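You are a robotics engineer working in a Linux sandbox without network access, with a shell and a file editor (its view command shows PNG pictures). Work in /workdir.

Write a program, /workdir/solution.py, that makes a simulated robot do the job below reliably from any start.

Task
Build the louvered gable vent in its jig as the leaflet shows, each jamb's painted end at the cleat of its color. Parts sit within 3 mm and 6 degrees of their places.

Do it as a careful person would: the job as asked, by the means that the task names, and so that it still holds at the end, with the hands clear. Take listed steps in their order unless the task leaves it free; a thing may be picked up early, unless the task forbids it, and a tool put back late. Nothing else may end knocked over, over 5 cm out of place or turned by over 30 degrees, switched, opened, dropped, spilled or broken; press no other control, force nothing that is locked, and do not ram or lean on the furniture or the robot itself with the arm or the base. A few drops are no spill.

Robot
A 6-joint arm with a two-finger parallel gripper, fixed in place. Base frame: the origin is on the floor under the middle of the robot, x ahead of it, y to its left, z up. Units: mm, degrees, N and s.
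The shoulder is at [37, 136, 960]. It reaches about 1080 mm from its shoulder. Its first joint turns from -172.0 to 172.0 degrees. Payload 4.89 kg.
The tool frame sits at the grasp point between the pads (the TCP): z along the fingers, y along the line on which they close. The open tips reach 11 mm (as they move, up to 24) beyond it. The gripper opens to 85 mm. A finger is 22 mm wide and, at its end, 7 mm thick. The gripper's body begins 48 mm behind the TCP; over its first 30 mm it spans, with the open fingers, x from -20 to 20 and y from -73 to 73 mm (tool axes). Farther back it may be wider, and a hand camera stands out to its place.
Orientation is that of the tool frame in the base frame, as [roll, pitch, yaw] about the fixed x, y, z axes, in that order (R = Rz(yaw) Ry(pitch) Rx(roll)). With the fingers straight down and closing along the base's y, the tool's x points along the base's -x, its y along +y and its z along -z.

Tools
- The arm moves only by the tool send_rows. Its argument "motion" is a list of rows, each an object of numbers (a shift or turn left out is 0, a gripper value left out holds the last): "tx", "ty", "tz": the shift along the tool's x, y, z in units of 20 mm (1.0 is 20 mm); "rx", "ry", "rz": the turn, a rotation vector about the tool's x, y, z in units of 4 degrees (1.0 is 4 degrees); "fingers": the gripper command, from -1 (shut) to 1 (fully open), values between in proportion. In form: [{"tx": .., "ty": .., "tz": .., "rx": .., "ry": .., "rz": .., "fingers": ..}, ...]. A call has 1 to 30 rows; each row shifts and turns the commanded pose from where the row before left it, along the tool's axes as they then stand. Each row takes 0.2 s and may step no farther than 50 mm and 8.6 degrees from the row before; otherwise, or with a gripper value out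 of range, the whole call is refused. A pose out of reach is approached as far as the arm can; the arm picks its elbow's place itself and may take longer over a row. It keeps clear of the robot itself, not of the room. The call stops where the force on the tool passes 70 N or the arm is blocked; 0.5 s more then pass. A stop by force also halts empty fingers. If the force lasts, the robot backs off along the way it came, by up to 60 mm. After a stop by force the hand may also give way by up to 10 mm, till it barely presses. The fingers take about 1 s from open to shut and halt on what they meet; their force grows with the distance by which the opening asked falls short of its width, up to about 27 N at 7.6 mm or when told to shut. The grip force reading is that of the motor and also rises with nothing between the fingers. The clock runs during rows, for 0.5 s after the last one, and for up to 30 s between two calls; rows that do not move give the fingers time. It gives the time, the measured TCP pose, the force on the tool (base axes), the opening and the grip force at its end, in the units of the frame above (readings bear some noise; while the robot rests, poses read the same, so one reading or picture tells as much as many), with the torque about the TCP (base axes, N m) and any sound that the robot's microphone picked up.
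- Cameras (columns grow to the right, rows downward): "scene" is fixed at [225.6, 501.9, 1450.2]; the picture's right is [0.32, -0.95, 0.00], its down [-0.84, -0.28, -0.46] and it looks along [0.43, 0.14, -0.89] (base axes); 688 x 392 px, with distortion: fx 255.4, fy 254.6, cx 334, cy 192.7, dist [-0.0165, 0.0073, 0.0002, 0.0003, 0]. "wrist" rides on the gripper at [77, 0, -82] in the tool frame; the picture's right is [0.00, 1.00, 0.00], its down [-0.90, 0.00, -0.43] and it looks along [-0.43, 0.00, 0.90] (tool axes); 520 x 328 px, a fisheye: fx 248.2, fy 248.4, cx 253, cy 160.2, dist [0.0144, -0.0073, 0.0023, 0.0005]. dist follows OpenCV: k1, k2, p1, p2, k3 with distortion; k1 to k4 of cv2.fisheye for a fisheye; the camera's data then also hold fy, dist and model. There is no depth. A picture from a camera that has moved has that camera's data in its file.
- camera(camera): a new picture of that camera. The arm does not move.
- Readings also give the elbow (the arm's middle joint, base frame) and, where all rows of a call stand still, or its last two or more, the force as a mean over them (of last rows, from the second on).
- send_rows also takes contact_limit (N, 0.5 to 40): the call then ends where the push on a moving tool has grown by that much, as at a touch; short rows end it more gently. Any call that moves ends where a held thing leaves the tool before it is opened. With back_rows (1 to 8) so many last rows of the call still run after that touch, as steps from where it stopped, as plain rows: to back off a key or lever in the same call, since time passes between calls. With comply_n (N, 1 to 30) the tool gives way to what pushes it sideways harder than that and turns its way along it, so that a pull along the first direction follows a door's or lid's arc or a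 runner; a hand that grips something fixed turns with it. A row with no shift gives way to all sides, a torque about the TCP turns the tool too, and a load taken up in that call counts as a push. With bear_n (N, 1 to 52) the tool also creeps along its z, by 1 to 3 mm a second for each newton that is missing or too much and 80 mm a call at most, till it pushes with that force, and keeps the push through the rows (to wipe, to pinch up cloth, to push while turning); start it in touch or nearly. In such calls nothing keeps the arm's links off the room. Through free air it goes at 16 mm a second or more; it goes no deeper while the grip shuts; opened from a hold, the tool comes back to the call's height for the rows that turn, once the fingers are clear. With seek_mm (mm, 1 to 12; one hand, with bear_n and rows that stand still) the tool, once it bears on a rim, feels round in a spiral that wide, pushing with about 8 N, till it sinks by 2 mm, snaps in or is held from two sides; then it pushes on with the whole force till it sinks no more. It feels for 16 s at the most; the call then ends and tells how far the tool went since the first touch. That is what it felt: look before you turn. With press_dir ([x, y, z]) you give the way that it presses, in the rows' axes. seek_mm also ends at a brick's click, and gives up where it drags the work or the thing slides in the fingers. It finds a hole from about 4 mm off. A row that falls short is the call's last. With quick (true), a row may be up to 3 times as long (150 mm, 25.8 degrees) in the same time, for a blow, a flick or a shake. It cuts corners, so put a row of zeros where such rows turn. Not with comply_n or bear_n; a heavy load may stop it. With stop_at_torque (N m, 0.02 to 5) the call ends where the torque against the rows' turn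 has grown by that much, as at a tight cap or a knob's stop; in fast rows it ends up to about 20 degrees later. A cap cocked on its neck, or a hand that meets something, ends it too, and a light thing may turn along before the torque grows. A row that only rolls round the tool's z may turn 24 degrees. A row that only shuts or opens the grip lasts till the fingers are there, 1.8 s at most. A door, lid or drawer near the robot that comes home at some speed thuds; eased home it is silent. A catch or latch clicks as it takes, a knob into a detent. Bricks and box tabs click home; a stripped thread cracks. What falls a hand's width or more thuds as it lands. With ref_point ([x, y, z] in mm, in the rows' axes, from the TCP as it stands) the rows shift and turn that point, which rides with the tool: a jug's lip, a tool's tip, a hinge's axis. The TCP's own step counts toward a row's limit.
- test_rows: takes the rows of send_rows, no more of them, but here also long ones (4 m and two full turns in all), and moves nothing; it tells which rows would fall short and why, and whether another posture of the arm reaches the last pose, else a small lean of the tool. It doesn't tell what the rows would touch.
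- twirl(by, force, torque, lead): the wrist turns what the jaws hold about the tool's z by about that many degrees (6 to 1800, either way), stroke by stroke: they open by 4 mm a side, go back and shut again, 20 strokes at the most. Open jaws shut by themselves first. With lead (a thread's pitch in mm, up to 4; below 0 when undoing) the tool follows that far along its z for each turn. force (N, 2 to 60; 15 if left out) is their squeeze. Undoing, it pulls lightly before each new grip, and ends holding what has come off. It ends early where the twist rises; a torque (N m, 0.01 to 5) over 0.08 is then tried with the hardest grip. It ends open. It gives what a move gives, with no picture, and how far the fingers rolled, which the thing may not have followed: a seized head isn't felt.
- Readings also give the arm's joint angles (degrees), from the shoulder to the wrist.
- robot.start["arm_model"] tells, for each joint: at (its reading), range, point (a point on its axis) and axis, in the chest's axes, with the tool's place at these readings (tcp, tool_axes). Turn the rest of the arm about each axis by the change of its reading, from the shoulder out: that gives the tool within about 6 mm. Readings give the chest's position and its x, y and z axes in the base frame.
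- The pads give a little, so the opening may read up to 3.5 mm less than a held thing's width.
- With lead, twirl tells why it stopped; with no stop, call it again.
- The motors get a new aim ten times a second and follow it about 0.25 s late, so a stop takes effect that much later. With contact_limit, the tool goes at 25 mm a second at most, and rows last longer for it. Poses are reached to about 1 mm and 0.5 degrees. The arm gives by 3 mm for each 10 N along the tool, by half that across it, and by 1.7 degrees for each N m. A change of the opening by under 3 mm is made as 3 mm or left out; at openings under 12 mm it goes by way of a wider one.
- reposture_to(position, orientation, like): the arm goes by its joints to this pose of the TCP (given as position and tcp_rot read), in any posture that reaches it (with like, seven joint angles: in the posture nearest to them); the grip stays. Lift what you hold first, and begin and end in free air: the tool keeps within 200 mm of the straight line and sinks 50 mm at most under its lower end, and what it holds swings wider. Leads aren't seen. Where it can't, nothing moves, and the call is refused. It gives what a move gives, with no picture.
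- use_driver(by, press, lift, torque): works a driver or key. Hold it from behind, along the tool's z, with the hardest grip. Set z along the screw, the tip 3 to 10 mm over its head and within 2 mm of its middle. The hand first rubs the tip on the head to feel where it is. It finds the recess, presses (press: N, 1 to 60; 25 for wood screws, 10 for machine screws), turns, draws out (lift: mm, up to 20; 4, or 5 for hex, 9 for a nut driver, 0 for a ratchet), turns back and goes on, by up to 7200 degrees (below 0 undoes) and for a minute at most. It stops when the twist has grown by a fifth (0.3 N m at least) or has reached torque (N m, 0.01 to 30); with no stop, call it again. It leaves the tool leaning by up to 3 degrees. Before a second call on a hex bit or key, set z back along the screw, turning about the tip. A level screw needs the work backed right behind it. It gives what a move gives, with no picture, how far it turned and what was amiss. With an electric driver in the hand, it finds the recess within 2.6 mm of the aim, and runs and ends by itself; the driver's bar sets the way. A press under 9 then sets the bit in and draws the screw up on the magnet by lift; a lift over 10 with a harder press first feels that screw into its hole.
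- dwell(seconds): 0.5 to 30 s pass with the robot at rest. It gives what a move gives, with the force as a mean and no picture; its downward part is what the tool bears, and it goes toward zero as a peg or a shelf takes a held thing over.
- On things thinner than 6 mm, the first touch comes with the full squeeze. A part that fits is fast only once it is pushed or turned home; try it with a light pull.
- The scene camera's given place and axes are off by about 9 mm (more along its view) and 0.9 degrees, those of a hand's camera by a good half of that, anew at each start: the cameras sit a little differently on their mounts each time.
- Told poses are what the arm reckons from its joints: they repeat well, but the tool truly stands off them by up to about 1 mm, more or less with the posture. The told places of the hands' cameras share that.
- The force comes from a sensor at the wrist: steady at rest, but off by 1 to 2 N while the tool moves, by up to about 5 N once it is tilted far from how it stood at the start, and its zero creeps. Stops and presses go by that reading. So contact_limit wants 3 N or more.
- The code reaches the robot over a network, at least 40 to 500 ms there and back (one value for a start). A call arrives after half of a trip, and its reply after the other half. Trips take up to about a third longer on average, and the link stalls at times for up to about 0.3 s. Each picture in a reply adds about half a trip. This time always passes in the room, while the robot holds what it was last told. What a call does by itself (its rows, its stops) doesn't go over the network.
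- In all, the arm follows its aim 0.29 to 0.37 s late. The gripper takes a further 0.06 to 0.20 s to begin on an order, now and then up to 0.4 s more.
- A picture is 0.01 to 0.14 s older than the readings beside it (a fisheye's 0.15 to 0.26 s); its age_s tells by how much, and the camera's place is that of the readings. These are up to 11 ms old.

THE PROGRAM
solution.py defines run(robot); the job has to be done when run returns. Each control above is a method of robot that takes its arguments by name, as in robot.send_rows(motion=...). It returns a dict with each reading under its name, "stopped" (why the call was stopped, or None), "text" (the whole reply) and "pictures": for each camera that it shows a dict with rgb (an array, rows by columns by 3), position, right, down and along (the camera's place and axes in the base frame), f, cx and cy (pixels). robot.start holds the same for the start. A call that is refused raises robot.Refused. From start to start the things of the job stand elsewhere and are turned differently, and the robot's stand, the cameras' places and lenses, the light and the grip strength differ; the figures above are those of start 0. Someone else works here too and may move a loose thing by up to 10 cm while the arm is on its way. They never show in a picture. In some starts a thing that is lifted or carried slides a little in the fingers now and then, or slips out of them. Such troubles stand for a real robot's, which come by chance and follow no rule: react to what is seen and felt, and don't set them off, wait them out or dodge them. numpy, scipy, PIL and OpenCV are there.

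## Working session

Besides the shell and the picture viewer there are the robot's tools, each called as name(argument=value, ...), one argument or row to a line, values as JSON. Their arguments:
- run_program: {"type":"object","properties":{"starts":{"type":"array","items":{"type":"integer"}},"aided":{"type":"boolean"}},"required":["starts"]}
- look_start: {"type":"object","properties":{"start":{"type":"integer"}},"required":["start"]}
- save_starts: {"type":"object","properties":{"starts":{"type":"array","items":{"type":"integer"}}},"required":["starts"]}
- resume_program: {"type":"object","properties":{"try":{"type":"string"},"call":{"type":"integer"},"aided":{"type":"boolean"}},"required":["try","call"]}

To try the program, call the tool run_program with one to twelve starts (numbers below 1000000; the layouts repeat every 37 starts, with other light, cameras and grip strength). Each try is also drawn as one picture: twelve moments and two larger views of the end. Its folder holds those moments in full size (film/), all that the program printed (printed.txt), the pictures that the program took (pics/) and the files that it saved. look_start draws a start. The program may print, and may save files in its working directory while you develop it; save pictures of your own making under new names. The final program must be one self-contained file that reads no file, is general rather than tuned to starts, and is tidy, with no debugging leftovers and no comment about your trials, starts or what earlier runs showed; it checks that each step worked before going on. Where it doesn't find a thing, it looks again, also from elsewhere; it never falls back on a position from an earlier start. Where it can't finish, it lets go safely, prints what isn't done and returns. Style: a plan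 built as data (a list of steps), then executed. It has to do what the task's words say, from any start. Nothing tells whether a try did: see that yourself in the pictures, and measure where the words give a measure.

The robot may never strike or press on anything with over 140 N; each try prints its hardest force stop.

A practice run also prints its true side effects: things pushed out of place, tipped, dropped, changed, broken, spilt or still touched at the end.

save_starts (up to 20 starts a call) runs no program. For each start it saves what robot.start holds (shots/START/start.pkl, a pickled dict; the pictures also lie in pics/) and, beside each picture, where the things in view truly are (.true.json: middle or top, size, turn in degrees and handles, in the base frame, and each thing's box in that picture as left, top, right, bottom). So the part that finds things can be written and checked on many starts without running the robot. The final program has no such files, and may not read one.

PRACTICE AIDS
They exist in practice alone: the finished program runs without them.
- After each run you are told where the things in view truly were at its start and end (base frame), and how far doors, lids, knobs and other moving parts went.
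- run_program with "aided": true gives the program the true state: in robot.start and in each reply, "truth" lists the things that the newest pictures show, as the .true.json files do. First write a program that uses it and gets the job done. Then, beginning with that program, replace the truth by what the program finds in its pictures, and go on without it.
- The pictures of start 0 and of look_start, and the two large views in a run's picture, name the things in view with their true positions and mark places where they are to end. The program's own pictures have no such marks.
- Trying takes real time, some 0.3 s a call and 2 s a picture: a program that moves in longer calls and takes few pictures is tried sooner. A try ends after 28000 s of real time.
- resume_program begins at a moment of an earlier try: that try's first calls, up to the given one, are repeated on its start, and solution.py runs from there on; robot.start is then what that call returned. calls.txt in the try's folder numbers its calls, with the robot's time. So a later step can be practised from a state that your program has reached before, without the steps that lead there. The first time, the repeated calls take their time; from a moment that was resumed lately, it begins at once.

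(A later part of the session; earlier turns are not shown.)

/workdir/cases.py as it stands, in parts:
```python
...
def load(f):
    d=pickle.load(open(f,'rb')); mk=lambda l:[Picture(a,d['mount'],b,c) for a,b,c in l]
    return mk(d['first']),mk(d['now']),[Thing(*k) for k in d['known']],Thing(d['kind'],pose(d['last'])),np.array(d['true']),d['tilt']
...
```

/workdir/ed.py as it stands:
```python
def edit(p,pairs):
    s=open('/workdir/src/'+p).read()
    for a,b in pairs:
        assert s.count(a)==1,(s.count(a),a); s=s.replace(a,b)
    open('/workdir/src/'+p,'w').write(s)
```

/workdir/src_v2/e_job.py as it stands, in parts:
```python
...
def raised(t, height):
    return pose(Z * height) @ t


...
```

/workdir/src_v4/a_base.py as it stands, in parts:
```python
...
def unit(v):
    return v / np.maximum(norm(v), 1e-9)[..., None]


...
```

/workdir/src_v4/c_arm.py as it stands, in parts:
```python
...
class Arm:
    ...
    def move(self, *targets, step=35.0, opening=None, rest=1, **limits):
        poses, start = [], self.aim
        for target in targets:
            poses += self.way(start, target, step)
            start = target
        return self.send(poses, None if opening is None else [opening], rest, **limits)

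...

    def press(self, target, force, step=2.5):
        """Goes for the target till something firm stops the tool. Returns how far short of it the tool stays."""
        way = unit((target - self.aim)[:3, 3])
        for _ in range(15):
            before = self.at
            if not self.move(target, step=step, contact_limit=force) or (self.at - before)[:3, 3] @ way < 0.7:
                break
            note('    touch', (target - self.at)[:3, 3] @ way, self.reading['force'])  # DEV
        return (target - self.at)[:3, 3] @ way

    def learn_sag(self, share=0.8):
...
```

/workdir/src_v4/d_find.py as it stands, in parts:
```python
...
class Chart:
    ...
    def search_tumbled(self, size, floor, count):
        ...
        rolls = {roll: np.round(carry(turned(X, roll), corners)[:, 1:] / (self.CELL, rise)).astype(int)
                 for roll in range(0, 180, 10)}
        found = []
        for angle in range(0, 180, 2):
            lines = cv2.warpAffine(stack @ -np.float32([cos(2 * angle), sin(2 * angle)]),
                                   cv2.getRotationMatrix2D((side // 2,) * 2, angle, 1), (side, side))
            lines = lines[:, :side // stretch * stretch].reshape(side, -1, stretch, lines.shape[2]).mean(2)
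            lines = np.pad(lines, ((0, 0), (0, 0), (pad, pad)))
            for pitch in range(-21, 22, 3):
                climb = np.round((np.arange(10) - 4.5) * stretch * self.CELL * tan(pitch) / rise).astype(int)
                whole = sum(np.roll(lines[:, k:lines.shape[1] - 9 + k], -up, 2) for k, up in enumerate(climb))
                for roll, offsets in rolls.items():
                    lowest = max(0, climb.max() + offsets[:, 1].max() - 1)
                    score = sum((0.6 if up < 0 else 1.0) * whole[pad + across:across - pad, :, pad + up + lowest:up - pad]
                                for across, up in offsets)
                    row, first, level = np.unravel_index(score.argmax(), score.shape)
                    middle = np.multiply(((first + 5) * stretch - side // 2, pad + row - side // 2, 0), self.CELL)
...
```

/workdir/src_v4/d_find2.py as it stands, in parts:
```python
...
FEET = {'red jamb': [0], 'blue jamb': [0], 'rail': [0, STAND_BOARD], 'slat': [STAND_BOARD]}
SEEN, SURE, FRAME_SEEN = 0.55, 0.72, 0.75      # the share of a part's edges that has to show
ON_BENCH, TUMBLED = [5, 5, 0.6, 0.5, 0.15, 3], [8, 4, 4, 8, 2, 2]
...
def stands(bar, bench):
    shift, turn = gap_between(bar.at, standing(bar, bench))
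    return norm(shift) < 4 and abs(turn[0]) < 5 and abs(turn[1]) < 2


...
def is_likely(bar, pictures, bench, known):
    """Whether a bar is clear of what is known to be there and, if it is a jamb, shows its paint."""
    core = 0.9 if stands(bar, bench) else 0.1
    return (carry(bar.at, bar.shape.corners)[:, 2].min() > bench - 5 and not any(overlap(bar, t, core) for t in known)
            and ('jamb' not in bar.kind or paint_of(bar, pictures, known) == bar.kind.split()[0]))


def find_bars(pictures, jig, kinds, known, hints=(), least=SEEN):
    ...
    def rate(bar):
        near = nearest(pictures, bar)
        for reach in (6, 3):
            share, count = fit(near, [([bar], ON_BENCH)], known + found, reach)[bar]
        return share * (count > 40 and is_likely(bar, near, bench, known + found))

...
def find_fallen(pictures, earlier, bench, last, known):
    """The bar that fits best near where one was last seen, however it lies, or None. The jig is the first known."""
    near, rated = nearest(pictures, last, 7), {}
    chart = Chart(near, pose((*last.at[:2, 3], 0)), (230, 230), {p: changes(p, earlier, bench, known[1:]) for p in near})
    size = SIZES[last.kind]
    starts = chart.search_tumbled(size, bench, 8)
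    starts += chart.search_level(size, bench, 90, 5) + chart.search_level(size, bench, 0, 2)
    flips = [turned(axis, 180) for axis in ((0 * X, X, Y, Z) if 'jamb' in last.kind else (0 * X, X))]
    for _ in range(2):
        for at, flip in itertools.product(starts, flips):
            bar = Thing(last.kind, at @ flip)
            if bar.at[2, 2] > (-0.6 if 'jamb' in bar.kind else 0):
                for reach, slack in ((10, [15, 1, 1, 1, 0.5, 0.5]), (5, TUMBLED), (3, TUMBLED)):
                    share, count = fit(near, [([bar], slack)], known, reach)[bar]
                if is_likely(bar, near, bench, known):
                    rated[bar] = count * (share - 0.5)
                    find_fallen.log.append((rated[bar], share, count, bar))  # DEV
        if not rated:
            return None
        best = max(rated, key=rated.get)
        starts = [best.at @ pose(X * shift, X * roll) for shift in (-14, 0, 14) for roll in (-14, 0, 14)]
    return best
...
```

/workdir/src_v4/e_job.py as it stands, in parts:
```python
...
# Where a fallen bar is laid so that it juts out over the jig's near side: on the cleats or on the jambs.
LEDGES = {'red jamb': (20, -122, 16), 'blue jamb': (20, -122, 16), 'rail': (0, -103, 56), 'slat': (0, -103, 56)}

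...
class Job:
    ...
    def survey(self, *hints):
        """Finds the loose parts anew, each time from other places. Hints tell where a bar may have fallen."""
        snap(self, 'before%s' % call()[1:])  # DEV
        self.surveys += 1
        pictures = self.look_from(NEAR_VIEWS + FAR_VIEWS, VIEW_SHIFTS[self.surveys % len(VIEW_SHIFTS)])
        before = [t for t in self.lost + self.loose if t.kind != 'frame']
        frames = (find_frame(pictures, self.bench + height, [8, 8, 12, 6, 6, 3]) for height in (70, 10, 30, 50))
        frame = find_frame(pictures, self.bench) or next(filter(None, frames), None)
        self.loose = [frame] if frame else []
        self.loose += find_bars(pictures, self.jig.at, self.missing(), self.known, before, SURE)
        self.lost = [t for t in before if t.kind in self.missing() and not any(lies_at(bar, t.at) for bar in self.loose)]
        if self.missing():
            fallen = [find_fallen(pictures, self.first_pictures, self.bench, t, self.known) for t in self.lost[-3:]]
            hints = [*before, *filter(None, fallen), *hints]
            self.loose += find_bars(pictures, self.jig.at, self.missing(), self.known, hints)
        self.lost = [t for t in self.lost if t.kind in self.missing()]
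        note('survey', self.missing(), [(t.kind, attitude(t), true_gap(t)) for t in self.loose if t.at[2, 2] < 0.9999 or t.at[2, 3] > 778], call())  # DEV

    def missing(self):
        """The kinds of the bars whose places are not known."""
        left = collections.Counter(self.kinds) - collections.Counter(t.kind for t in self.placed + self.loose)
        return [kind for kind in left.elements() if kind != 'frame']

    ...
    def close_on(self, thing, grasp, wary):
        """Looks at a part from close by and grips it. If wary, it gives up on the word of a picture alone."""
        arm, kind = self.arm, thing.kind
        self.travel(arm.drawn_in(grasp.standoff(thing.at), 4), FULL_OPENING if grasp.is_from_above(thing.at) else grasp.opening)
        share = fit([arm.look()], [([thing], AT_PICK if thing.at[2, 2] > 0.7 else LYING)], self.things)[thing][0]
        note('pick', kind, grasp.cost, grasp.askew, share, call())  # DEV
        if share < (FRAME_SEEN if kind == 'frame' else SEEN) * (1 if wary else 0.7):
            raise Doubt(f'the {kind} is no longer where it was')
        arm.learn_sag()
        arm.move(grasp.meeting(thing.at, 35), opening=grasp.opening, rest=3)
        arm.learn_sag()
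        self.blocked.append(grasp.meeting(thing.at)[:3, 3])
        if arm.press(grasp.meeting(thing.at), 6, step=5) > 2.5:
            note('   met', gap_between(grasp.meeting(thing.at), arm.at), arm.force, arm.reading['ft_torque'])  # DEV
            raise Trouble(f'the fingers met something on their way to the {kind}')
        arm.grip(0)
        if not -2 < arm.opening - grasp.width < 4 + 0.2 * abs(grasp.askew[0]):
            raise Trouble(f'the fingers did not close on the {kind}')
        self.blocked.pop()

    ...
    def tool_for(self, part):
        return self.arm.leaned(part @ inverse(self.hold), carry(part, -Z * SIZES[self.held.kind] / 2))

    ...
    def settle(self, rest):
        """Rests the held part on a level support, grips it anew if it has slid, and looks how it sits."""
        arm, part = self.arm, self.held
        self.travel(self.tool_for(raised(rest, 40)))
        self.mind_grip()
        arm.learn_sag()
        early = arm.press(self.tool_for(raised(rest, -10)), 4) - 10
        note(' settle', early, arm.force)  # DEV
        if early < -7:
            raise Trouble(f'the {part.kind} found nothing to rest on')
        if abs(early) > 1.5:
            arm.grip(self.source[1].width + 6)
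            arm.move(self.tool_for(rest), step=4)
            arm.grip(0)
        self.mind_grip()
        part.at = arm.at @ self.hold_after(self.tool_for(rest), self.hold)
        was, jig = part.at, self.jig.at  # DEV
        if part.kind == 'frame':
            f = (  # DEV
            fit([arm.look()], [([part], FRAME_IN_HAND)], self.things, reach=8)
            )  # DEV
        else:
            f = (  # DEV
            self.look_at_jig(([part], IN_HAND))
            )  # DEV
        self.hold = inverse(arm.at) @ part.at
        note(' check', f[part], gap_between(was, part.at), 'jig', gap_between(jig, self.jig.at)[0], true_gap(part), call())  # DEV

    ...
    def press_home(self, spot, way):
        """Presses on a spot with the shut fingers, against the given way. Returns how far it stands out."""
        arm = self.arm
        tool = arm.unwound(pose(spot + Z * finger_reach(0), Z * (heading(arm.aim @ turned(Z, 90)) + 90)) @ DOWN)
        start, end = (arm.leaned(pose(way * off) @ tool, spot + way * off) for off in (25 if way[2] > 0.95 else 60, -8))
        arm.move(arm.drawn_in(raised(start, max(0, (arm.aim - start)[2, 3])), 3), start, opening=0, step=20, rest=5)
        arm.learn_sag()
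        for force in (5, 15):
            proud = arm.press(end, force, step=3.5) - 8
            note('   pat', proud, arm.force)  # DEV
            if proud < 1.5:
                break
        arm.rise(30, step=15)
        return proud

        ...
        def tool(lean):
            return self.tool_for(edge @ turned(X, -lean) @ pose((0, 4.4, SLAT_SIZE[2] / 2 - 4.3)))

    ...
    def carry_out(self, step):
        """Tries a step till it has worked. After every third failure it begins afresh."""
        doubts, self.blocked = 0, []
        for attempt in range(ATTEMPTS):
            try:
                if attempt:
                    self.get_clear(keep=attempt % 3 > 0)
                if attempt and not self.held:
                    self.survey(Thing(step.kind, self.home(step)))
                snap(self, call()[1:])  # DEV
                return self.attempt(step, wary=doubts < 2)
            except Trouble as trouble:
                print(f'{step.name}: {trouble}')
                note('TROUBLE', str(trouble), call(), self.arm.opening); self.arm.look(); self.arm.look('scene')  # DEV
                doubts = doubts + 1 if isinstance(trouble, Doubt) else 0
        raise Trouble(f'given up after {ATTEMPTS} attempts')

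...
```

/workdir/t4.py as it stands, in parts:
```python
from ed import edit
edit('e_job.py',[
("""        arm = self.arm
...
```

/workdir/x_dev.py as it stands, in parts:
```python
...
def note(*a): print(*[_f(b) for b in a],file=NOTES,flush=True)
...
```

```bash
cd /workdir && python - <<'E'
import pickle
L=pickle.load(open('runs/032_start4/log.pkl','rb'))
for i in (488,489):
    print(L[i][2]['text'][:900]); print(L[i][1]['motion'][-3:])
import glob,re,collections
c=collections.Counter()
for r in sorted(glob.glob('runs/025_*'))[:12]:
    L=pickle.load(open(r+'/log.pkl','rb'))
    for n,k,o in L:
        s=o.get('stopped')
        if s: c[re.sub(r'[-0-9.]+','N',s)[:150]]+=1
for k,v in c.most_common(): print(v,k)
E
ls runs/025_start148; grep -i -h "hardest" -r runs/02[5-9]*/*.txt runs/03*/*.txt | head -40
```

```text
time: 1194.9
position: [465.2, 543.3, 827.6]
tcp_rot: [-179.8, -0.1, -39.0]
force: [-0.6, -0.4, 0.0]
ft_torque: [0.05, -0.05, 0.01]
finger_gap: 0.0
finger_force: 27.9
joint angles: [41.9, 36.0, 0.0, 90.8, 127.0, 90.1, -99.1]
elbow: [241.1, 171.9, 1303.9]
joints allow a turn about the tool's z of: [270.0, -70.0]
chest position: [-0.1, 0.2, 960.0]
chest axes: [[1.0, 0.0, 0.0], [0.0, 1.0, 0.0], [0.0, 0.0, 1.0]]
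stopped in row 20: the force on the tool changed by as much as was asked; the commanded pose now lies on the row's line, as far along as the tool got
[{'tx': 0.0007638895126286016, 'ty': 0.09623407111202482, 'tz': 0.13930762302269387, 'rx': -0.0010000112344224438, 'ry': -0.0004999765155729956, 'rz': 2.1268672301266463e-05}, {'tx': 0.0007688950387539251, 'ty': 0.09622434412444818, 'tz': 0.1393143144133262, 'rx': -0.001000010492037285, 'ry': -0.0004999780004214701, 'rz': 2.1268672432451935e-05}, {'tx': -1.7763568394002506e-16, 'ty': 0.0, 'tz': 0.0, 'rx': 0.0, 'ry': -2.63799868594404e-32, 'rz': 3.544709830174052e-16}]
time: 1196.0
position: [463.3, 541.8, 827.5]
tcp_rot: [-179.7, 0.0, -38.9]
force: [-0.4, -0.3, 1.4]
ft_torque: [0.07, -0.04, 0.01]
finger_gap: 0.0
finger_force: 0.1
joint angles: [41.9, 35.7, 0.0, 91.3, 127.3, 90.0, -99.2]
elbow: [239.9, 171.1, 1304.9]
joints allow a turn about the tool's z of: [270.0, -70.0]
chest position: [-0.1, 0.2, 960.0]
chest axes: [[1.0, 0.0, 0.0], [0.0, 1.0, 0.0], [0.0, 0.0, 1.0]]
stops so far: 1, the hardest at 70 N
stopped in row 3: the force on the tool passed its limit at 70 N (the readings are from after the stop); the commanded pose is now the measured one
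[{'tx': 0.0007638895126296675, 'ty': 0.09623407111202482, 'tz': 0.13930762302268818, 'rx': -0.0010000112344224425, 'ry': -0.0004999765155729968, 'rz': 2.1268672302341707e-05}, {'tx': 0.0007688950387571225, 'ty': 0.09622434412444818, 'tz': 0.1393143144133262, 'rx': -0.0010000104920372848, 'ry': -0.0004999780004214663, 'rz': 2.1268672431436464e-05}, {'tx': 1.2434497875801752e-15, 'ty': 5.684341886080802e-15, 'tz': 5.684341886080802e-15, 'rx': 1.4006739613425999e-31, 'ry': -8.717825329833751e-32, 'rz': 1.626449218944296e-16}]
calls.txt
film.png
log.pkl
notes.txt
printed.txt
snap_104.pkl
snap_135.pkl
snap_174.pkl
snap_204.pkl
snap_240.pkl
snap_25.pkl
snap_275.pkl
snap_306.pkl
snap_49.pkl
snap_76.pkl
solution.pyTraceback (most recent call last):
  File "<stdin>", line 8, in <module>
FileNotFoundError: [Errno 2] No such file or directory: 'runs/025_start149/log.pkl'
```

```bash
cd /workdir && for r in runs/029_* runs/032_*; do grep -A1 "found .* False" $r/notes.txt | grep -v "^--" | awk -v r=$r '/found/{s=$0} /^survey/{print substr(r,6), s, $0}' | sed 's/ at ([^)]*)//;s/survey ()//;s/  */ /g' | cut -c1-150; done | awk '{print}' | sort -k4,5 | head -70
```

```text
032_start9 found slat 0.56 False ((slat head 36 pitch -0 roll 86 TRUE (34.5 -11.6 44.1) tilt 0)) #589
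032_start9 found slat 0.59 False ((slat head 37 pitch -0 roll 88 TRUE (34.6 -9.50 45.1) tilt 0)) #657
032_start20 found slat 0.61 False ((slat head 24 pitch 0 roll -76 TRUE (-24.1 -11.3 -47.3) tilt 0)) #821
032_start9 found slat 0.61 False ((slat head 38 pitch 0 roll 88 TRUE (34.0 5.41 48.5) tilt 0)) #707
032_start20 found slat 0.62 False ((slat head 24 pitch -1 roll 93 TRUE (20.1 -7.35 -45.2) tilt 0)) #786
032_start20 found slat 0.64 False ((slat head 24 pitch -1 roll 100 TRUE (33.8 7.04 47.3) tilt 0)) #851
032_start9 found slat 0.65 False ((slat head 36 pitch -1 roll 102 TRUE (41.6 9.06 45.9) tilt 0)) #621
029_start17 found rail 0.69 False ((rail head 120 pitch -10 roll -1 TRUE (-0.08 0.40 1.00) tilt 10)) #197
032_start20 found slat 0.69 False ((slat head 25 pitch 1 roll 104 TRUE (32.7 11.7 48.1) tilt 0)) #753
029_start34 found rail 0.71 False ((blue jamb head -47 pitch -0 roll -104 TRUE (0.45 4.54 7.08) tilt 103) (rail at (387.4 -645.9 770.1) head 38 pitch 
032_start13 found slat 0.71 False ((red jamb head -40 pitch -0 roll 90 TRUE (0.07 -5.31 3.92) tilt 90) (slat at (679.2 306.0 771.5) head 132 pitch 0 r
029_start13 found rail 0.74 False ((rail head 132 pitch 0 roll -100 TRUE (0.66 -0.50 -0.68) tilt 78)) #293
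032_start4 found slat 0.76 False ((slat head -39 pitch 0 roll -36 TRUE (0.26 0.32 0.67) tilt 144)) #517
032_start4 found rail 0.77 False ((rail head 133 pitch 0 roll 89 TRUE (0.05 -0.75 -0.37) tilt 90)) #285
029_start9 found rail 0.79 False ((rail head 125 pitch 0 roll -104 TRUE (0.52 0.19 -0.05) tilt 77)) #293
029_start13 found rail 0.81 False ((rail head 132 pitch 0 roll -101 TRUE (0.76 -0.88 -0.94) tilt 78)) #321
029_start17 found slat 0.81 False ((slat head 130 pitch -21 roll 91 TRUE (0.34 0.77 -0.11) tilt 90)) #405
029_start13 found rail 0.83 False ((rail head 132 pitch 0 roll -103 TRUE (0.57 0.03 -0.71) tilt 78)) #237
032_start20 found rail 0.83 False ((rail head 148 pitch 0 roll -88 TRUE (-1.56 0.18 1.50) tilt 90)) #300
029_start13 found rail 0.84 False ((rail head 132 pitch 0 roll -101 TRUE (0.79 -1.16 -0.82) tilt 78)) #209
029_start9 found rail 0.84 False ((rail head 125 pitch -0 roll -102 TRUE (0.32 -0.51 0.54) tilt 77)) #265
032_start20 found slat 0.84 False ((slat head 141 pitch 0 roll 90 TRUE (-1.11 0.33 0.54) tilt 90)) #532
029_start20 found rail 0.86 False ((rail head 146 pitch 0 roll -91 TRUE (-1.29 0.21 1.09) tilt 90)) #353
029_start9 found rail 0.86 False ((rail head 125 pitch 0 roll -102 TRUE (0.65 -0.84 0.90) tilt 77)) #321
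029_start17 found slat 0.87 False ((slat head 129 pitch -20 roll 91 TRUE (0.78 0.53 -0.19) tilt 90)) #332
032_start20 found rail 0.87 False ((rail head 148 pitch 0 roll 89 TRUE (-1.42 -0.53 -1.72) tilt 90)) #334
032_start20 found slat 0.87 False ((slat head -38 pitch -0 roll 90 TRUE (0.85 0.06 -0.18) tilt 90)) #592
032_start4 found slat 0.87 False ((slat head 153 pitch 0 roll -90 TRUE (1.13 0.04 -0.11) tilt 90)) #443
029_start13 found rail 0.88 False ((rail head 132 pitch -0 roll -102 TRUE (0.10 -0.24 -0.79) tilt 78)) #265
032_start20 found rail 0.88 False ((rail head 165 pitch 0 roll -90 TRUE (-1.59 0.96 0.63) tilt 90)) #367
032_start9 found slat 0.88 False ((slat head 134 pitch -3 roll 89 TRUE (-0.00 0.13 0.07) tilt 90)) #404
029_start20 found rail 0.89 False ((rail head 152 pitch 0 roll 89 TRUE (-1.87 -0.62 -2.19) tilt 90)) #262
032_start9 found rail 0.91 False ((rail head 124 pitch -9 roll -45 TRUE (-0.24 0.42 -0.07) tilt 46)) #221
032_start9 found slat 0.91 False ((slat head 126 pitch 0 roll -8 TRUE (0.18 0.18 0.21) tilt 7)) #291
029_start20 found rail 0.92 False ((rail head 147 pitch 1 roll -91 TRUE (-1.66 0.67 1.46) tilt 90)) #325
029_start20 found rail 0.93 False ((rail head 147 pitch 0 roll -90 TRUE (-1.37 -0.06 2.06) tilt 90)) #297
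029_start9 found rail 0.94 False ((rail head 125 pitch 0 roll -103 TRUE (0.66 0.03 0.16) tilt 77)) #237
032_start20 found slat 0.94 False ((slat head 116 pitch 0 roll -0 TRUE (-1.58 0.17 -0.38) tilt 0)) #683
032_start20 found slat 0.94 False ((slat head 135 pitch 29 roll 91 TRUE (-1.08 0.74 -0.18) tilt 90)) #884
029_start20 found rail 0.95 False ((rail head 146 pitch 0 roll -90 TRUE (-1.57 0.21 1.69) tilt 90)) #381
032_start20 found slat 0.98 False ((slat head 141 pitch 0 roll -16 TRUE (-0.63 -0.02 0.09) tilt 16)) #459
032_start17 found blue jamb 0.75 False ((blue jamb head 38 pitch 0 roll -90 TRUE (-0.08 5.12 5.00) tilt 90)) #140
032_start4 found blue jamb 0.80 False ((blue jamb head 50 pitch -0 roll -0 TRUE (0.34 0.39 -0.06) tilt 0)) #184
029_start17 found blue jamb 0.82 False ((blue jamb head 41 pitch 0 roll -1 TRUE (-0.40 0.05 -0.25) tilt 0)) #132
029_start4 found red jamb 0.82 False ((red jamb head -39 pitch 0 roll 90 TRUE (-0.26 -5.42 4.48) tilt 90)) #151
029_start13 found red jamb 0.84 False ((red jamb head 46 pitch 1 roll -87 TRUE (-0.31 4.88 4.40) tilt 86)) #64
029_start17 found red jamb 0.84 False ((red jamb head 40 pitch 0 roll -1 TRUE (-0.32 0.03 -0.18) tilt 0)) #68
032_start13 found red jamb 0.84 False ((red jamb head -40 pitch -0 roll 90 TRUE (-0.03 -4.71 4.35) tilt 90)) #149
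032_start17 found red jamb 0.84 False ((red jamb head 39 pitch 0 roll -1 TRUE (-0.34 0.41 0.38) tilt 0)) #68
032_start17 found blue jamb 0.85 False ((blue jamb head 130 pitch -0 roll -90 TRUE (0.67 4.13 5.00) tilt 90)) #187
029_start4 found red jamb 0.88 False ((red jamb head -114 pitch -1 roll 88 TRUE (-0.35 -5.15 5.39) tilt 88)) #66
032_start17 found blue jamb 0.88 False ((blue jamb head 130 pitch 0 roll -90 TRUE (0.08 4.85 5.20) tilt 90)) #234
029_start4 found red jamb 0.89 False ((red jamb head -39 pitch 0 roll 89 TRUE (-0.24 -5.98 5.04) tilt 90)) #193
029_start9 found red jamb 0.89 False ((red jamb head 40 pitch 0 roll -1 TRUE (0.76 -0.14 -0.18) tilt 0)) #63
032_start20 found blue jamb 0.90 False ((blue jamb head 128 pitch 7 roll 91 TRUE (-2.78 -4.63 5.44) tilt 92)) #133
032_start33 found blue jamb 0.90 False ((blue jamb head 50 pitch 0 roll -89 TRUE (0.29 4.86 4.40) tilt 90)) #89
032_start17 found blue jamb 0.91 False ((blue jamb head 129 pitch -0 roll -90 TRUE (-0.30 4.74 5.26) tilt 90)) #281
029_start20 found blue jamb 0.92 False ((blue jamb head 129 pitch 6 roll -88 TRUE (-2.64 5.04 4.35) tilt 89)) #144
032_start13 found red jamb 0.92 False ((red jamb head -40 pitch -0 roll 89 TRUE (-0.37 -5.32 3.99) tilt 90)) #188
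032_start13 found red jamb 0.92 False ((red jamb head 47 pitch 0 roll 89 TRUE (1.10 -4.71 4.65) tilt 90)) #64
032_start20 found blue jamb 0.92 False ((blue jamb head -42 pitch -1 roll 89 TRUE (1.07 -5.14 4.31) tilt 90)) #177
032_start20 found red jamb 0.92 False ((red jamb head 49 pitch 0 roll -0 TRUE (-0.05 -1.66 -0.75) tilt 0)) #64
029_start4 found red jamb 0.94 False ((red jamb head -39 pitch 0 roll 89 TRUE (0.18 -5.54 5.29) tilt 90)) #235
032_start9 found red jamb 0.94 False ((red jamb head 40 pitch -0 roll -73 TRUE (-0.54 5.05 3.05) tilt 73)) #71
029_start20 found red jamb 0.95 False ((red jamb head 54 pitch -3 roll -89 TRUE (-0.24 5.63 3.05) tilt 90)) #64
032_start13 found red jamb 0.95 False ((red jamb head -40 pitch 0 roll 89 TRUE (0.35 -5.81 4.26) tilt 90)) #227
032_start33 found blue jamb 0.95 False ((blue jamb head 138 pitch -3 roll -66 TRUE (0.54 4.78 2.77) tilt 67)) #177
032_start33 found blue jamb 0.95 False ((blue jamb head 139 pitch -0 roll -90 TRUE (-0.11 4.84 4.69) tilt 90)) #133
032_start33 found blue jamb 0.96 False ((blue jamb head 137 pitch -3 roll -65 TRUE (0.51 5.63 2.57) tilt 66)) #221
```

```bash
cd /workdir && cat ev.sh; ls cases | wc -l; cat t2.py; cat ev.py 2>/dev/null | head -50
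```

```text
export OMP_NUM_THREADS=1; python ev.py 0 "$@" > o0.txt 2>&1 & python ev.py 1 "$@" > o1.txt 2>&1; wait; sort o0.txt o1.txt
103
from plan2 import *
# offline: can a bar on its ledge be taken from the side in every layout?
for s in range(int(sys.argv[1]),37,2):
    job=job_of(s); line=[]
    for st in PLAN[:8]:
        t=job.next_part(st.kind); seat=st.seat(job,st.at)
        if st in (PLAN[0],PLAN[1],PLAN[3],PLAN[7]):
            ledge=job.jig.at@pose(LEDGES[t.kind]+Z*SIZES[t.kind][1]/2)
            t.at=ledge@turned(X,90); c=job.choose(t,seat)
            line.append('NONE' if not c else 'c%d t%d %s r%d'%(c[0].cost,np.degrees(np.arcsin(abs(c[0].tool[0,2]))),c[0].askew[[0,2]].astype(int),job.arm.posture(c[0].meeting(t.at))[1]))
        job.loose.remove(t); t.at=job.home(st); job.placed.append(t)
    if 1: print(s,line,flush=True)
from cases import *
import cases, dev
k=int(sys.argv[1]); files=sorted(f for pat in (sys.argv[2:] or ['']) for f in glob.glob(f'cases/*{pat}*.pkl'))[k::2]
ok=0;T=time.time()
for f in files:
    first,now,known,last,true,tilt=load(f); find_fallen.log.clear()
    b=find_fallen(now,first,740,last,known)
    err=lambda b: norm(carry(b.at,Z*5*('jamb' in b.kind))-true)
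    log=sorted(find_fallen.log,key=lambda r:-r[0]); good=[r for r in log if err(r[3])<5]; bad=[r for r in log if err(r[3])>=8]
    fine=b and err(b)<5; ok+=bool(fine)
    if not fine or (bad and bad[0][0]>.75*good[0][0]): print(f[6:-4],last.kind,tilt,'OK' if fine else 'MISS %.0f'%(err(b) if b else -1),'good',np.round(good[0][:3],2) if good else None,'bad',np.round(bad[0][:3],2) if bad else None,flush=True)
print(ok,'of',len(files),'%.0f s each'%((time.time()-T)/max(1,len(files))))
```

```bash
cd /workdir && python - <<'E'
from ed import edit
edit('c_arm.py',[('''    def press(self, target, force, step=2.5):
        """Goes for the target till something firm stops the tool. Returns how far short of it the tool stays."""
        way = unit((target - self.aim)[:3, 3])
        for _ in range(15):
            before = self.at
            if not self.move(target, step=step, contact_limit=force) or (self.at - before)[:3, 3] @ way < 0.7:
                break
            note('    touch', (target - self.at)[:3, 3] @ way, self.reading['force'])  # DEV
        return (target - self.at)[:3, 3] @ way
''','''    def press(self, target, force, step=2.5, enough=0.0):
        """Goes for the target till the tool is stopped firmly or near enough to it. Returns how far short it stays."""
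        way = unit((target - self.aim)[:3, 3])
        for _ in range(15):
            before = self.at
            touched = self.move(target, step=step, contact_limit=force)
            short = (target - self.at)[:3, 3] @ way
            if not touched or short < enough or (self.at - before)[:3, 3] @ way < 0.7:
                break
            note('    touch', short, self.reading['force'])  # DEV
        return short
''')])
edit('e_job.py',[
("arm.press(end, force, step=3.5) - 8","arm.press(end, force, step=3.5, enough=9.5) - 8"),
("< 4 + 0.2 * abs(grasp.askew[0]):","< max(4, 2 + 0.45 * abs(grasp.askew[0])):"),
("LEDGES = {'red jamb': (20, -122, 16), 'blue jamb': (20, -122, 16),","LEDGES = {'red jamb': (15, -121, 16), 'blue jamb': (26, -121, 16),"),
("early = arm.press(self.tool_for(raised(rest, -10)), 4) - 10","early = arm.press(self.tool_for(raised(rest, -15)), 4) - 15"),
("if early < -7:","if early < -12:"),
("""        self.lost = [t for t in self.lost if t.kind in self.missing()]
        note('survey'""","        note('survey'"),
("""        doubts, self.blocked = 0, []
""","""        doubts, self.blocked = 0, []
        self.lost = [t for t in self.lost if t.kind in self.missing()]
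"""),
])
edit('d_find2.py',[
("SEEN, SURE, FRAME_SEEN = 0.55, 0.72, 0.75 ","SEEN, FALLEN_SEEN, SURE, FRAME_SEEN = 0.55, 0.68, 0.72, 0.75 "),
("        return share * (count > 40 and is_likely(bar, near, bench, known + found))","""        shows = count > 40 and (share > FALLEN_SEEN or stands(bar, bench))
        return share * (shows and is_likely(bar, near, bench, known + found))"""),
("rated[bar] = count * (share - 0.5)","rated[bar] = count * (share - 0.6)"),
])
edit('d_find.py',[("range(-21, 22, 3)","range(-30, 31, 3)")])
E
python build.py x_dev.py x_t.py; grep -n "pad" src/d_find.py | head; time sh ev.sh 032_start20_753 032_start20_786 032_start4_156 032_start9_589 032_start9_621 029_start17_197
```

```text
114:        rise, stretch, pad = self.RISE, 10, 16     # stretch: cells to a tenth of the bar
125:            lines = np.pad(lines, ((0, 0), (0, 0), (pad, pad)))
131:                    score = sum((0.6 if up < 0 else 1.0) * whole[pad + across:across - pad, :, pad + up + lowest:up - pad]
134:                    middle = np.multiply(((first + 5) * stretch - side // 2, pad + row - side // 2, 0), self.CELL)
032_start4_156 blue jamb 0 MISS 26 good None bad [-44.49   0.41 231.73]
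032_start9_589 slat 30 MISS 159 good None bad [  4.33   0.64 103.4 ]
032_start9_621 slat 30 MISS 163 good None bad [ 22.76   0.7  228.84]
1 of 3 29 s each
2 of 3 25 s each
real	1m29.013s
user	2m41.587s
sys	0m0.779s
```

run_program(
  starts=[181,160,161,162,163,164,165,166,167,168,169,170],
)

```text
start 181: the program ran to its end; ended at 899 s after 386 calls; force stops 0; side effects: none; picture: runs/033_start181/film.png
truly, at the start (base frame, mm): red tipped jamb middle [497.0, 719.0, 773.0], turned -44.0 degrees; blue tipped jamb middle [769.0, 575.0, 773.0], turned -30.0 degrees; louver slat middle [812.0, 336.0, 772.0], turned -43.0 degrees; louver slat middle [844.0, 369.0, 772.0], turned -43.0 degrees; louver slat middle [875.0, 403.0, 772.0], turned -43.0 degrees; louver slat middle [907.0, 436.0, 772.0], turned -43.0 degrees; thick frame rail middle [637.0, 387.0, 765.0], turned 148.0 degrees; thick frame rail middle [970.0, 503.0, 771.0], turned -43.0 degrees; face frame middle [340.0, 799.0, 747.0], turned 57.0 degrees
truly, at the end (base frame, mm): red tipped jamb middle [523.0, 675.0, 785.0], turned -40.0 degrees; blue tipped jamb middle [678.0, 544.0, 785.0], turned -40.0 degrees; louver slat middle [565.0, 568.0, 781.0], turned -40.0 degrees; louver slat middle [589.0, 595.0, 781.0], turned -40.0 degrees; louver slat middle [611.0, 623.0, 781.0], turned -40.0 degrees; louver slat middle [635.0, 650.0, 781.0], turned -40.0 degrees; thick frame rail middle [541.0, 539.0, 783.0], turned 140.0 degrees; thick frame rail middle [660.0, 680.0, 783.0], turned -40.0 degrees; face frame middle [601.0, 609.0, 815.0], turned -40.0 degrees; slat stand middle [890.0, 418.0, 751.0], turned -43.0 degrees
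rail at the bare ends: the arm stopped in row 5: the held thing left the tool; the commanded pose is now the measured one
first slat: the arm stopped in row 7: the held thing left the tool; the commanded pose is now the measured one
The vent is built.

start 160: the program ran to its end; ended at 3545 s after 1132 calls; force stops 0; side effects: gv slat0 on the floor; picture: runs/033_start160/film.png
truly, at the start (base frame, mm): red tipped jamb middle [291.0, 700.0, 773.0], turned -45.0 degrees; blue tipped jamb middle [520.0, 477.0, 773.0], turned -44.0 degrees; louver slat middle [559.0, 259.0, 772.0], turned -46.0 degrees; louver slat middle [592.0, 291.0, 772.0], turned -46.0 degrees; louver slat middle [625.0, 323.0, 772.0], turned -46.0 degrees; louver slat middle [658.0, 355.0, 772.0], turned -46.0 degrees; thick frame rail middle [735.0, 518.0, 765.0], turned -34.0 degrees; thick frame rail middle [724.0, 419.0, 771.0], turned -46.0 degrees; face frame middle [185.0, 830.0, 747.0], turned -47.0 degrees; slat stand middle [642.0, 339.0, 751.0], turned -46.0 degrees
truly, at the end (base frame, mm): red tipped jamb middle [342.0, 662.0, 785.0], turned -43.0 degrees; blue tipped jamb middle [491.0, 525.0, 785.0], turned -43.0 degrees; louver slat middle [400.0, 115.0, 4.0], turned -13.0 degrees; louver slat middle [380.0, 553.0, 781.0], turned -43.0 degrees; louver slat middle [404.0, 580.0, 781.0], turned -43.0 degrees; louver slat middle [429.0, 606.0, 781.0], turned -43.0 degrees; thick frame rail middle [479.0, 662.0, 783.0], turned 138.0 degrees; thick frame rail middle [354.0, 526.0, 783.0], turned -42.0 degrees; face frame middle [185.0, 830.0, 747.0], turned -47.0 degrees; slat stand middle [628.0, 309.0, 751.0], turned -42.0 degrees
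red tipped jamb: the arm stopped in row 4: the held thing left the tool; the commanded pose is now the measured one
red tipped jamb: the arm stopped in row 6: the held thing left the tool; the commanded pose is now the measured one
red tipped jamb: the arm stopped in row 13: the held thing left the tool; the commanded pose is now the measured one
rail at the bare ends: the arm stopped in row 8: the held thing left the tool; the commanded pose is now the measured one
first slat: the arm stopped in row 8: the held thing left the tool; the commanded pose is now the measured one
first slat: the fingers met something on their way to the slat
first slat: a slat is not to be seen
first slat: a slat is not to be seen
first slat: the arm stopped in row 4: the held thing left the tool; the commanded pose is now the measured one
first slat: a slat is not to be seen
first slat: a slat is not to be seen
second slat: a slat is not to be seen
second slat: a slat is not to be seen
third slat: a slat is not to be seen
third slat: a slat is not to be seen
third slat: the fingers did not close on the slat
third slat: a slat is not to be seen
third slat: a slat is not to be seen
fourth slat: a slat is not to be seen
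fourth slat: a slat is not to be seen
fourth slat: no slat was found
fourth slat: a slat is not to be seen
fourth slat: a slat is not to be seen
fourth slat: no slat was found
fourth slat: a slat is not to be seen
fourth slat: a slat is not to be seen
fourth slat: no slat was found
fourth slat: a slat is not to be seen
fourth slat: a slat is not to be seen
fourth slat: no slat was found
Stopped: given up after 12 attempts.
Not done: fourth slat, face frame.

start 161: the program ran to its end; ended at 697 s after 295 calls; force stops 0; side effects: none; picture: runs/033_start161/film.png
truly, at the start (base frame, mm): red tipped jamb middle [326.0, 668.0, 773.0], turned -42.0 degrees; blue tipped jamb middle [519.0, 382.0, 773.0], turned 151.0 degrees; louver slat middle [574.0, 212.0, 772.0], turned -48.0 degrees; louver slat middle [609.0, 243.0, 772.0], turned -48.0 degrees; louver slat middle [643.0, 274.0, 772.0], turned -48.0 degrees; louver slat middle [677.0, 304.0, 772.0], turned -48.0 degrees; thick frame rail middle [711.0, 335.0, 771.0], turned -48.0 degrees; thick frame rail middle [745.0, 366.0, 771.0], turned -48.0 degrees; face frame middle [193.0, 761.0, 747.0], turned 58.0 degrees; slat stand middle [660.0, 289.0, 751.0], turned -48.0 degrees
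truly, at the end (base frame, mm): red tipped jamb middle [355.0, 592.0, 785.0], turned -40.0 degrees; blue tipped jamb middle [510.0, 462.0, 785.0], turned -40.0 degrees; louver slat middle [397.0, 486.0, 781.0], turned -40.0 degrees; louver slat middle [420.0, 513.0, 781.0], turned -40.0 degrees; louver slat middle [443.0, 541.0, 781.0], turned -40.0 degrees; louver slat middle [467.0, 568.0, 781.0], turned -40.0 degrees; thick frame rail middle [373.0, 457.0, 783.0], turned -40.0 degrees; thick frame rail middle [492.0, 597.0, 783.0], turned -40.0 degrees; face frame middle [433.0, 527.0, 815.0], turned -40.0 degrees; slat stand middle [660.0, 289.0, 751.0], turned -48.0 degrees
The vent is built.

start 162: the program ran to its end; ended at 586 s after 300 calls; force stops 0; side effects: none; picture: runs/033_start162/film.png
truly, at the start (base frame, mm): red tipped jamb middle [386.0, 606.0, 773.0], turned -45.0 degrees; blue tipped jamb middle [665.0, 546.0, 773.0], turned -128.0 degrees; louver slat middle [623.0, 153.0, 772.0], turned -49.0 degrees; louver slat middle [657.0, 183.0, 772.0], turned -49.0 degrees; louver slat middle [692.0, 214.0, 772.0], turned -49.0 degrees; louver slat middle [726.0, 244.0, 772.0], turned -49.0 degrees; thick frame rail middle [761.0, 275.0, 771.0], turned -49.0 degrees; thick frame rail middle [795.0, 305.0, 771.0], turned -49.0 degrees; face frame middle [259.0, 741.0, 747.0], turned -54.0 degrees; leaflet middle [718.0, 735.0, 873.0], turned -51.0 degrees
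truly, at the end (base frame, mm): red tipped jamb middle [410.0, 562.0, 785.0], turned -46.0 degrees; blue tipped jamb middle [550.0, 415.0, 785.0], turned -46.0 degrees; louver slat middle [441.0, 451.0, 781.0], turned -46.0 degrees; louver slat middle [466.0, 476.0, 781.0], turned -46.0 degrees; louver slat middle [492.0, 501.0, 781.0], turned -46.0 degrees; louver slat middle [519.0, 525.0, 781.0], turned -46.0 degrees; thick frame rail middle [414.0, 425.0, 783.0], turned -46.0 degrees; thick frame rail middle [546.0, 552.0, 783.0], turned -46.0 degrees; face frame middle [480.0, 488.0, 815.0], turned -46.0 degrees; slat stand middle [709.0, 229.0, 751.0], turned -49.0 degrees
The vent is built.

start 163: the program ran to its end; ended at 708 s after 321 calls; force stops 0; side effects: none; picture: runs/033_start163/film.png
truly, at the start (base frame, mm): red tipped jamb middle [509.0, 599.0, 773.0], turned -58.0 degrees; blue tipped jamb middle [787.0, 554.0, 773.0], turned -142.0 degrees; louver slat middle [812.0, 119.0, 772.0], turned -26.0 degrees; louver slat middle [833.0, 160.0, 772.0], turned -26.0 degrees; louver slat middle [853.0, 202.0, 772.0], turned -26.0 degrees; louver slat middle [873.0, 243.0, 772.0], turned -26.0 degrees; thick frame rail middle [893.0, 284.0, 771.0], turned -26.0 degrees; thick frame rail middle [913.0, 326.0, 771.0], turned -26.0 degrees; face frame middle [424.0, 763.0, 747.0], turned -46.0 degrees
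truly, at the end (base frame, mm): red tipped jamb middle [579.0, 577.0, 785.0], turned -50.0 degrees; blue tipped jamb middle [710.0, 423.0, 785.0], turned -50.0 degrees; louver slat middle [603.0, 465.0, 781.0], turned -50.0 degrees; louver slat middle [630.0, 488.0, 781.0], turned -50.0 degrees; louver slat middle [657.0, 512.0, 781.0], turned -50.0 degrees; louver slat middle [685.0, 535.0, 781.0], turned -50.0 degrees; thick frame rail middle [574.0, 441.0, 783.0], turned -50.0 degrees; thick frame rail middle [714.0, 560.0, 783.0], turned -50.0 degrees; face frame middle [645.0, 501.0, 815.0], turned -49.0 degrees; slat stand middle [830.0, 242.0, 751.0], turned -22.0 degrees
fourth slat: the arm stopped in row 7: the held thing left the tool; the commanded pose is now the measured one
The vent is built.

start 164: the program ran to its end; ended at 617 s after 292 calls; force stops 0; side effects: none; picture: runs/033_start164/film.png
truly, at the start (base frame, mm): red tipped jamb middle [333.0, 777.0, 773.0], turned -39.0 degrees; blue tipped jamb middle [546.0, 493.0, 773.0], turned -45.0 degrees; louver slat middle [623.0, 371.0, 772.0], turned -42.0 degrees; louver slat middle [653.0, 406.0, 772.0], turned -42.0 degrees; louver slat middle [684.0, 440.0, 772.0], turned -42.0 degrees; louver slat middle [714.0, 475.0, 772.0], turned -42.0 degrees; thick frame rail middle [745.0, 509.0, 771.0], turned -42.0 degrees; thick frame rail middle [775.0, 543.0, 771.0], turned -42.0 degrees; face frame middle [169.0, 866.0, 747.0], turned -120.0 degrees; slat stand middle [699.0, 457.0, 751.0], turned -42.0 degrees
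truly, at the end (base frame, mm): red tipped jamb middle [363.0, 734.0, 785.0], turned -40.0 degrees; blue tipped jamb middle [517.0, 603.0, 785.0], turned -40.0 degrees; louver slat middle [404.0, 627.0, 781.0], turned -40.0 degrees; louver slat middle [428.0, 655.0, 781.0], turned -40.0 degrees; louver slat middle [452.0, 681.0, 781.0], turned -40.0 degrees; louver slat middle [475.0, 709.0, 781.0], turned -40.0 degrees; thick frame rail middle [381.0, 599.0, 783.0], turned -40.0 degrees; thick frame rail middle [500.0, 738.0, 783.0], turned -40.0 degrees; face frame middle [440.0, 667.0, 815.0], turned 140.0 degrees; slat stand middle [699.0, 457.0, 751.0], turned -42.0 degrees
The vent is built.

start 165: the program ran to its end; ended at 718 s after 324 calls; force stops 0; side effects: none; picture: runs/033_start165/film.png
truly, at the start (base frame, mm): red tipped jamb middle [483.0, 537.0, 773.0], turned -47.0 degrees; blue tipped jamb middle [732.0, 305.0, 773.0], turned -43.0 degrees; louver slat middle [672.0, 68.0, 772.0], turned -65.0 degrees; louver slat middle [713.0, 88.0, 772.0], turned -65.0 degrees; louver slat middle [755.0, 107.0, 772.0], turned -65.0 degrees; louver slat middle [797.0, 126.0, 772.0], turned -65.0 degrees; thick frame rail middle [839.0, 146.0, 771.0], turned -65.0 degrees; thick frame rail middle [880.0, 165.0, 771.0], turned -65.0 degrees; face frame middle [356.0, 654.0, 747.0], turned -146.0 degrees
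truly, at the end (base frame, mm): red tipped jamb middle [501.0, 465.0, 785.0], turned -50.0 degrees; blue tipped jamb middle [630.0, 309.0, 785.0], turned -50.0 degrees; louver slat middle [523.0, 352.0, 781.0], turned -50.0 degrees; louver slat middle [551.0, 375.0, 781.0], turned -50.0 degrees; louver slat middle [579.0, 398.0, 781.0], turned -50.0 degrees; louver slat middle [607.0, 421.0, 781.0], turned -50.0 degrees; thick frame rail middle [495.0, 328.0, 783.0], turned -50.0 degrees; thick frame rail middle [636.0, 446.0, 783.0], turned -50.0 degrees; face frame middle [566.0, 387.0, 815.0], turned 130.0 degrees; slat stand middle [776.0, 117.0, 751.0], turned -65.0 degrees
red tipped jamb: the arm stopped in row 6: the held thing left the tool; the commanded pose is now the measured one
The vent is built.

start 166: the program ran to its end; ended at 765 s after 340 calls; force stops 0; side effects: none; picture: runs/033_start166/film.png
truly, at the start (base frame, mm): red tipped jamb middle [521.0, 653.0, 773.0], turned 134.0 degrees; blue tipped jamb middle [720.0, 654.0, 773.0], turned -113.0 degrees; louver slat middle [726.0, 190.0, 772.0], turned -33.0 degrees; louver slat middle [751.0, 229.0, 772.0], turned -33.0 degrees; louver slat middle [776.0, 268.0, 772.0], turned -33.0 degrees; louver slat middle [801.0, 306.0, 772.0], turned -33.0 degrees; thick frame rail middle [826.0, 345.0, 771.0], turned -33.0 degrees; thick frame rail middle [851.0, 383.0, 771.0], turned -33.0 degrees; face frame middle [409.0, 790.0, 747.0], turned 132.0 degrees
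truly, at the end (base frame, mm): red tipped jamb middle [516.0, 594.0, 785.0], turned -46.0 degrees; blue tipped jamb middle [658.0, 449.0, 785.0], turned -46.0 degrees; louver slat middle [548.0, 483.0, 781.0], turned -46.0 degrees; louver slat middle [574.0, 508.0, 781.0], turned -46.0 degrees; louver slat middle [599.0, 533.0, 781.0], turned -46.0 degrees; louver slat middle [625.0, 558.0, 781.0], turned -46.0 degrees; thick frame rail middle [653.0, 585.0, 783.0], turned -45.0 degrees; face frame middle [587.0, 522.0, 815.0], turned 134.0 degrees; slat stand middle [789.0, 287.0, 751.0], turned -33.0 degrees
face frame: the arm stopped in row 8: the held thing left the tool; the commanded pose is now the measured one
The vent is built.

start 167: the program ran to its end; ended at 1150 s after 435 calls; force stops 0; side effects: none; picture: runs/033_start167/film.png
truly, at the start (base frame, mm): red tipped jamb middle [334.0, 464.0, 773.0], turned 47.0 degrees; blue tipped jamb middle [566.0, 386.0, 773.0], turned -51.0 degrees; louver slat middle [684.0, 205.0, 772.0], turned -29.0 degrees; louver slat middle [706.0, 245.0, 772.0], turned -29.0 degrees; louver slat middle [728.0, 286.0, 772.0], turned -29.0 degrees; louver slat middle [750.0, 326.0, 772.0], turned -29.0 degrees; thick frame rail middle [772.0, 366.0, 771.0], turned -29.0 degrees; thick frame rail middle [794.0, 407.0, 771.0], turned -29.0 degrees; face frame middle [310.0, 750.0, 747.0], turned -38.0 degrees; slat stand middle [739.0, 306.0, 751.0], turned -29.0 degrees
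truly, at the end (base frame, mm): red tipped jamb middle [414.0, 602.0, 785.0], turned -44.0 degrees; blue tipped jamb middle [560.0, 462.0, 785.0], turned -44.0 degrees; louver slat middle [449.0, 492.0, 781.0], turned -44.0 degrees; louver slat middle [474.0, 518.0, 781.0], turned -44.0 degrees; louver slat middle [499.0, 545.0, 781.0], turned -44.0 degrees; louver slat middle [524.0, 570.0, 781.0], turned -44.0 degrees; thick frame rail middle [424.0, 466.0, 783.0], turned -44.0 degrees; thick frame rail middle [551.0, 599.0, 783.0], turned -44.0 degrees; face frame middle [487.0, 532.0, 815.0], turned -44.0 degrees; slat stand middle [763.0, 296.0, 751.0], turned -33.0 degrees
blue tipped jamb: the arm stopped in row 4: the held thing left the tool; the commanded pose is now the measured one
rail at the painted ends: the arm stopped in row 6: the held thing left the tool; the commanded pose is now the measured one
rail at the bare ends: the arm stopped in row 6: the held thing left the tool; the commanded pose is now the measured one
fourth slat: the arm stopped in row 7: the held thing left the tool; the commanded pose is now the measured one
The vent is built.

start 168: the program ran to its end; ended at 616 s after 291 calls; force stops 0; side effects: none; picture: runs/033_start168/film.png
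truly, at the start (base frame, mm): red tipped jamb middle [378.0, 784.0, 773.0], turned -35.0 degrees; blue tipped jamb middle [527.0, 496.0, 773.0], turned 138.0 degrees; louver slat middle [624.0, 353.0, 772.0], turned -62.0 degrees; louver slat middle [665.0, 374.0, 772.0], turned -62.0 degrees; louver slat middle [705.0, 396.0, 772.0], turned -62.0 degrees; louver slat middle [746.0, 417.0, 772.0], turned -62.0 degrees; thick frame rail middle [605.0, 778.0, 765.0], turned -32.0 degrees; thick frame rail middle [838.0, 593.0, 765.0], turned 150.0 degrees; face frame middle [203.0, 869.0, 747.0], turned -42.0 degrees
truly, at the end (base frame, mm): red tipped jamb middle [382.0, 716.0, 785.0], turned -40.0 degrees; blue tipped jamb middle [538.0, 586.0, 785.0], turned -40.0 degrees; louver slat middle [425.0, 609.0, 781.0], turned -40.0 degrees; louver slat middle [448.0, 637.0, 781.0], turned -40.0 degrees; louver slat middle [472.0, 664.0, 781.0], turned -40.0 degrees; louver slat middle [494.0, 692.0, 781.0], turned -40.0 degrees; thick frame rail middle [402.0, 580.0, 783.0], turned -40.0 degrees; thick frame rail middle [520.0, 722.0, 783.0], turned 140.0 degrees; face frame middle [461.0, 651.0, 815.0], turned 140.0 degrees; slat stand middle [726.0, 406.0, 751.0], turned -62.0 degrees
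The vent is built.

start 169: the program ran to its end; ended at 606 s after 286 calls; force stops 0; side effects: none; picture: runs/033_start169/film.png
truly, at the start (base frame, mm): red tipped jamb middle [332.0, 658.0, 773.0], turned -41.0 degrees; blue tipped jamb middle [600.0, 494.0, 773.0], turned -43.0 degrees; louver slat middle [669.0, 300.0, 772.0], turned -47.0 degrees; louver slat middle [703.0, 332.0, 772.0], turned -47.0 degrees; louver slat middle [736.0, 363.0, 772.0], turned -47.0 degrees; louver slat middle [770.0, 394.0, 772.0], turned -47.0 degrees; thick frame rail middle [804.0, 425.0, 771.0], turned -47.0 degrees; thick frame rail middle [849.0, 573.0, 765.0], turned -50.0 degrees; face frame middle [265.0, 834.0, 747.0], turned -37.0 degrees
truly, at the end (base frame, mm): red tipped jamb middle [415.0, 665.0, 785.0], turned -40.0 degrees; blue tipped jamb middle [569.0, 534.0, 785.0], turned -40.0 degrees; louver slat middle [456.0, 559.0, 781.0], turned -40.0 degrees; louver slat middle [480.0, 586.0, 781.0], turned -40.0 degrees; louver slat middle [503.0, 614.0, 781.0], turned -40.0 degrees; louver slat middle [526.0, 641.0, 781.0], turned -40.0 degrees; thick frame rail middle [432.0, 530.0, 783.0], turned -40.0 degrees; thick frame rail middle [552.0, 670.0, 783.0], turned -40.0 degrees; face frame middle [492.0, 600.0, 815.0], turned -40.0 degrees; slat stand middle [753.0, 379.0, 751.0], turned -47.0 degrees
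The vent is built.

start 170: the program ran to its end; ended at 632 s after 287 calls; force stops 0; side effects: none; picture: runs/033_start170/film.png
truly, at the start (base frame, mm): red tipped jamb middle [215.0, 675.0, 773.0], turned -33.0 degrees; blue tipped jamb middle [597.0, 671.0, 773.0], turned -128.0 degrees; louver slat middle [478.0, 351.0, 772.0], turned -43.0 degrees; louver slat middle [509.0, 384.0, 772.0], turned -43.0 degrees; louver slat middle [540.0, 418.0, 772.0], turned -43.0 degrees; louver slat middle [571.0, 452.0, 772.0], turned -43.0 degrees; thick frame rail middle [602.0, 486.0, 771.0], turned -43.0 degrees; thick frame rail middle [633.0, 520.0, 771.0], turned -43.0 degrees; face frame middle [121.0, 829.0, 747.0], turned -38.0 degrees; slat stand middle [555.0, 435.0, 751.0], turned -43.0 degrees
truly, at the end (base frame, mm): red tipped jamb middle [302.0, 685.0, 785.0], turned -38.0 degrees; blue tipped jamb middle [461.0, 559.0, 785.0], turned -38.0 degrees; louver slat middle [347.0, 579.0, 781.0], turned -38.0 degrees; louver slat middle [370.0, 608.0, 781.0], turned -38.0 degrees; louver slat middle [392.0, 636.0, 781.0], turned -38.0 degrees; louver slat middle [415.0, 664.0, 781.0], turned -38.0 degrees; thick frame rail middle [324.0, 551.0, 783.0], turned -38.0 degrees; thick frame rail middle [439.0, 694.0, 783.0], turned -38.0 degrees; face frame middle [382.0, 622.0, 815.0], turned -38.0 degrees; slat stand middle [555.0, 435.0, 751.0], turned -43.0 degrees
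The vent is built.
```

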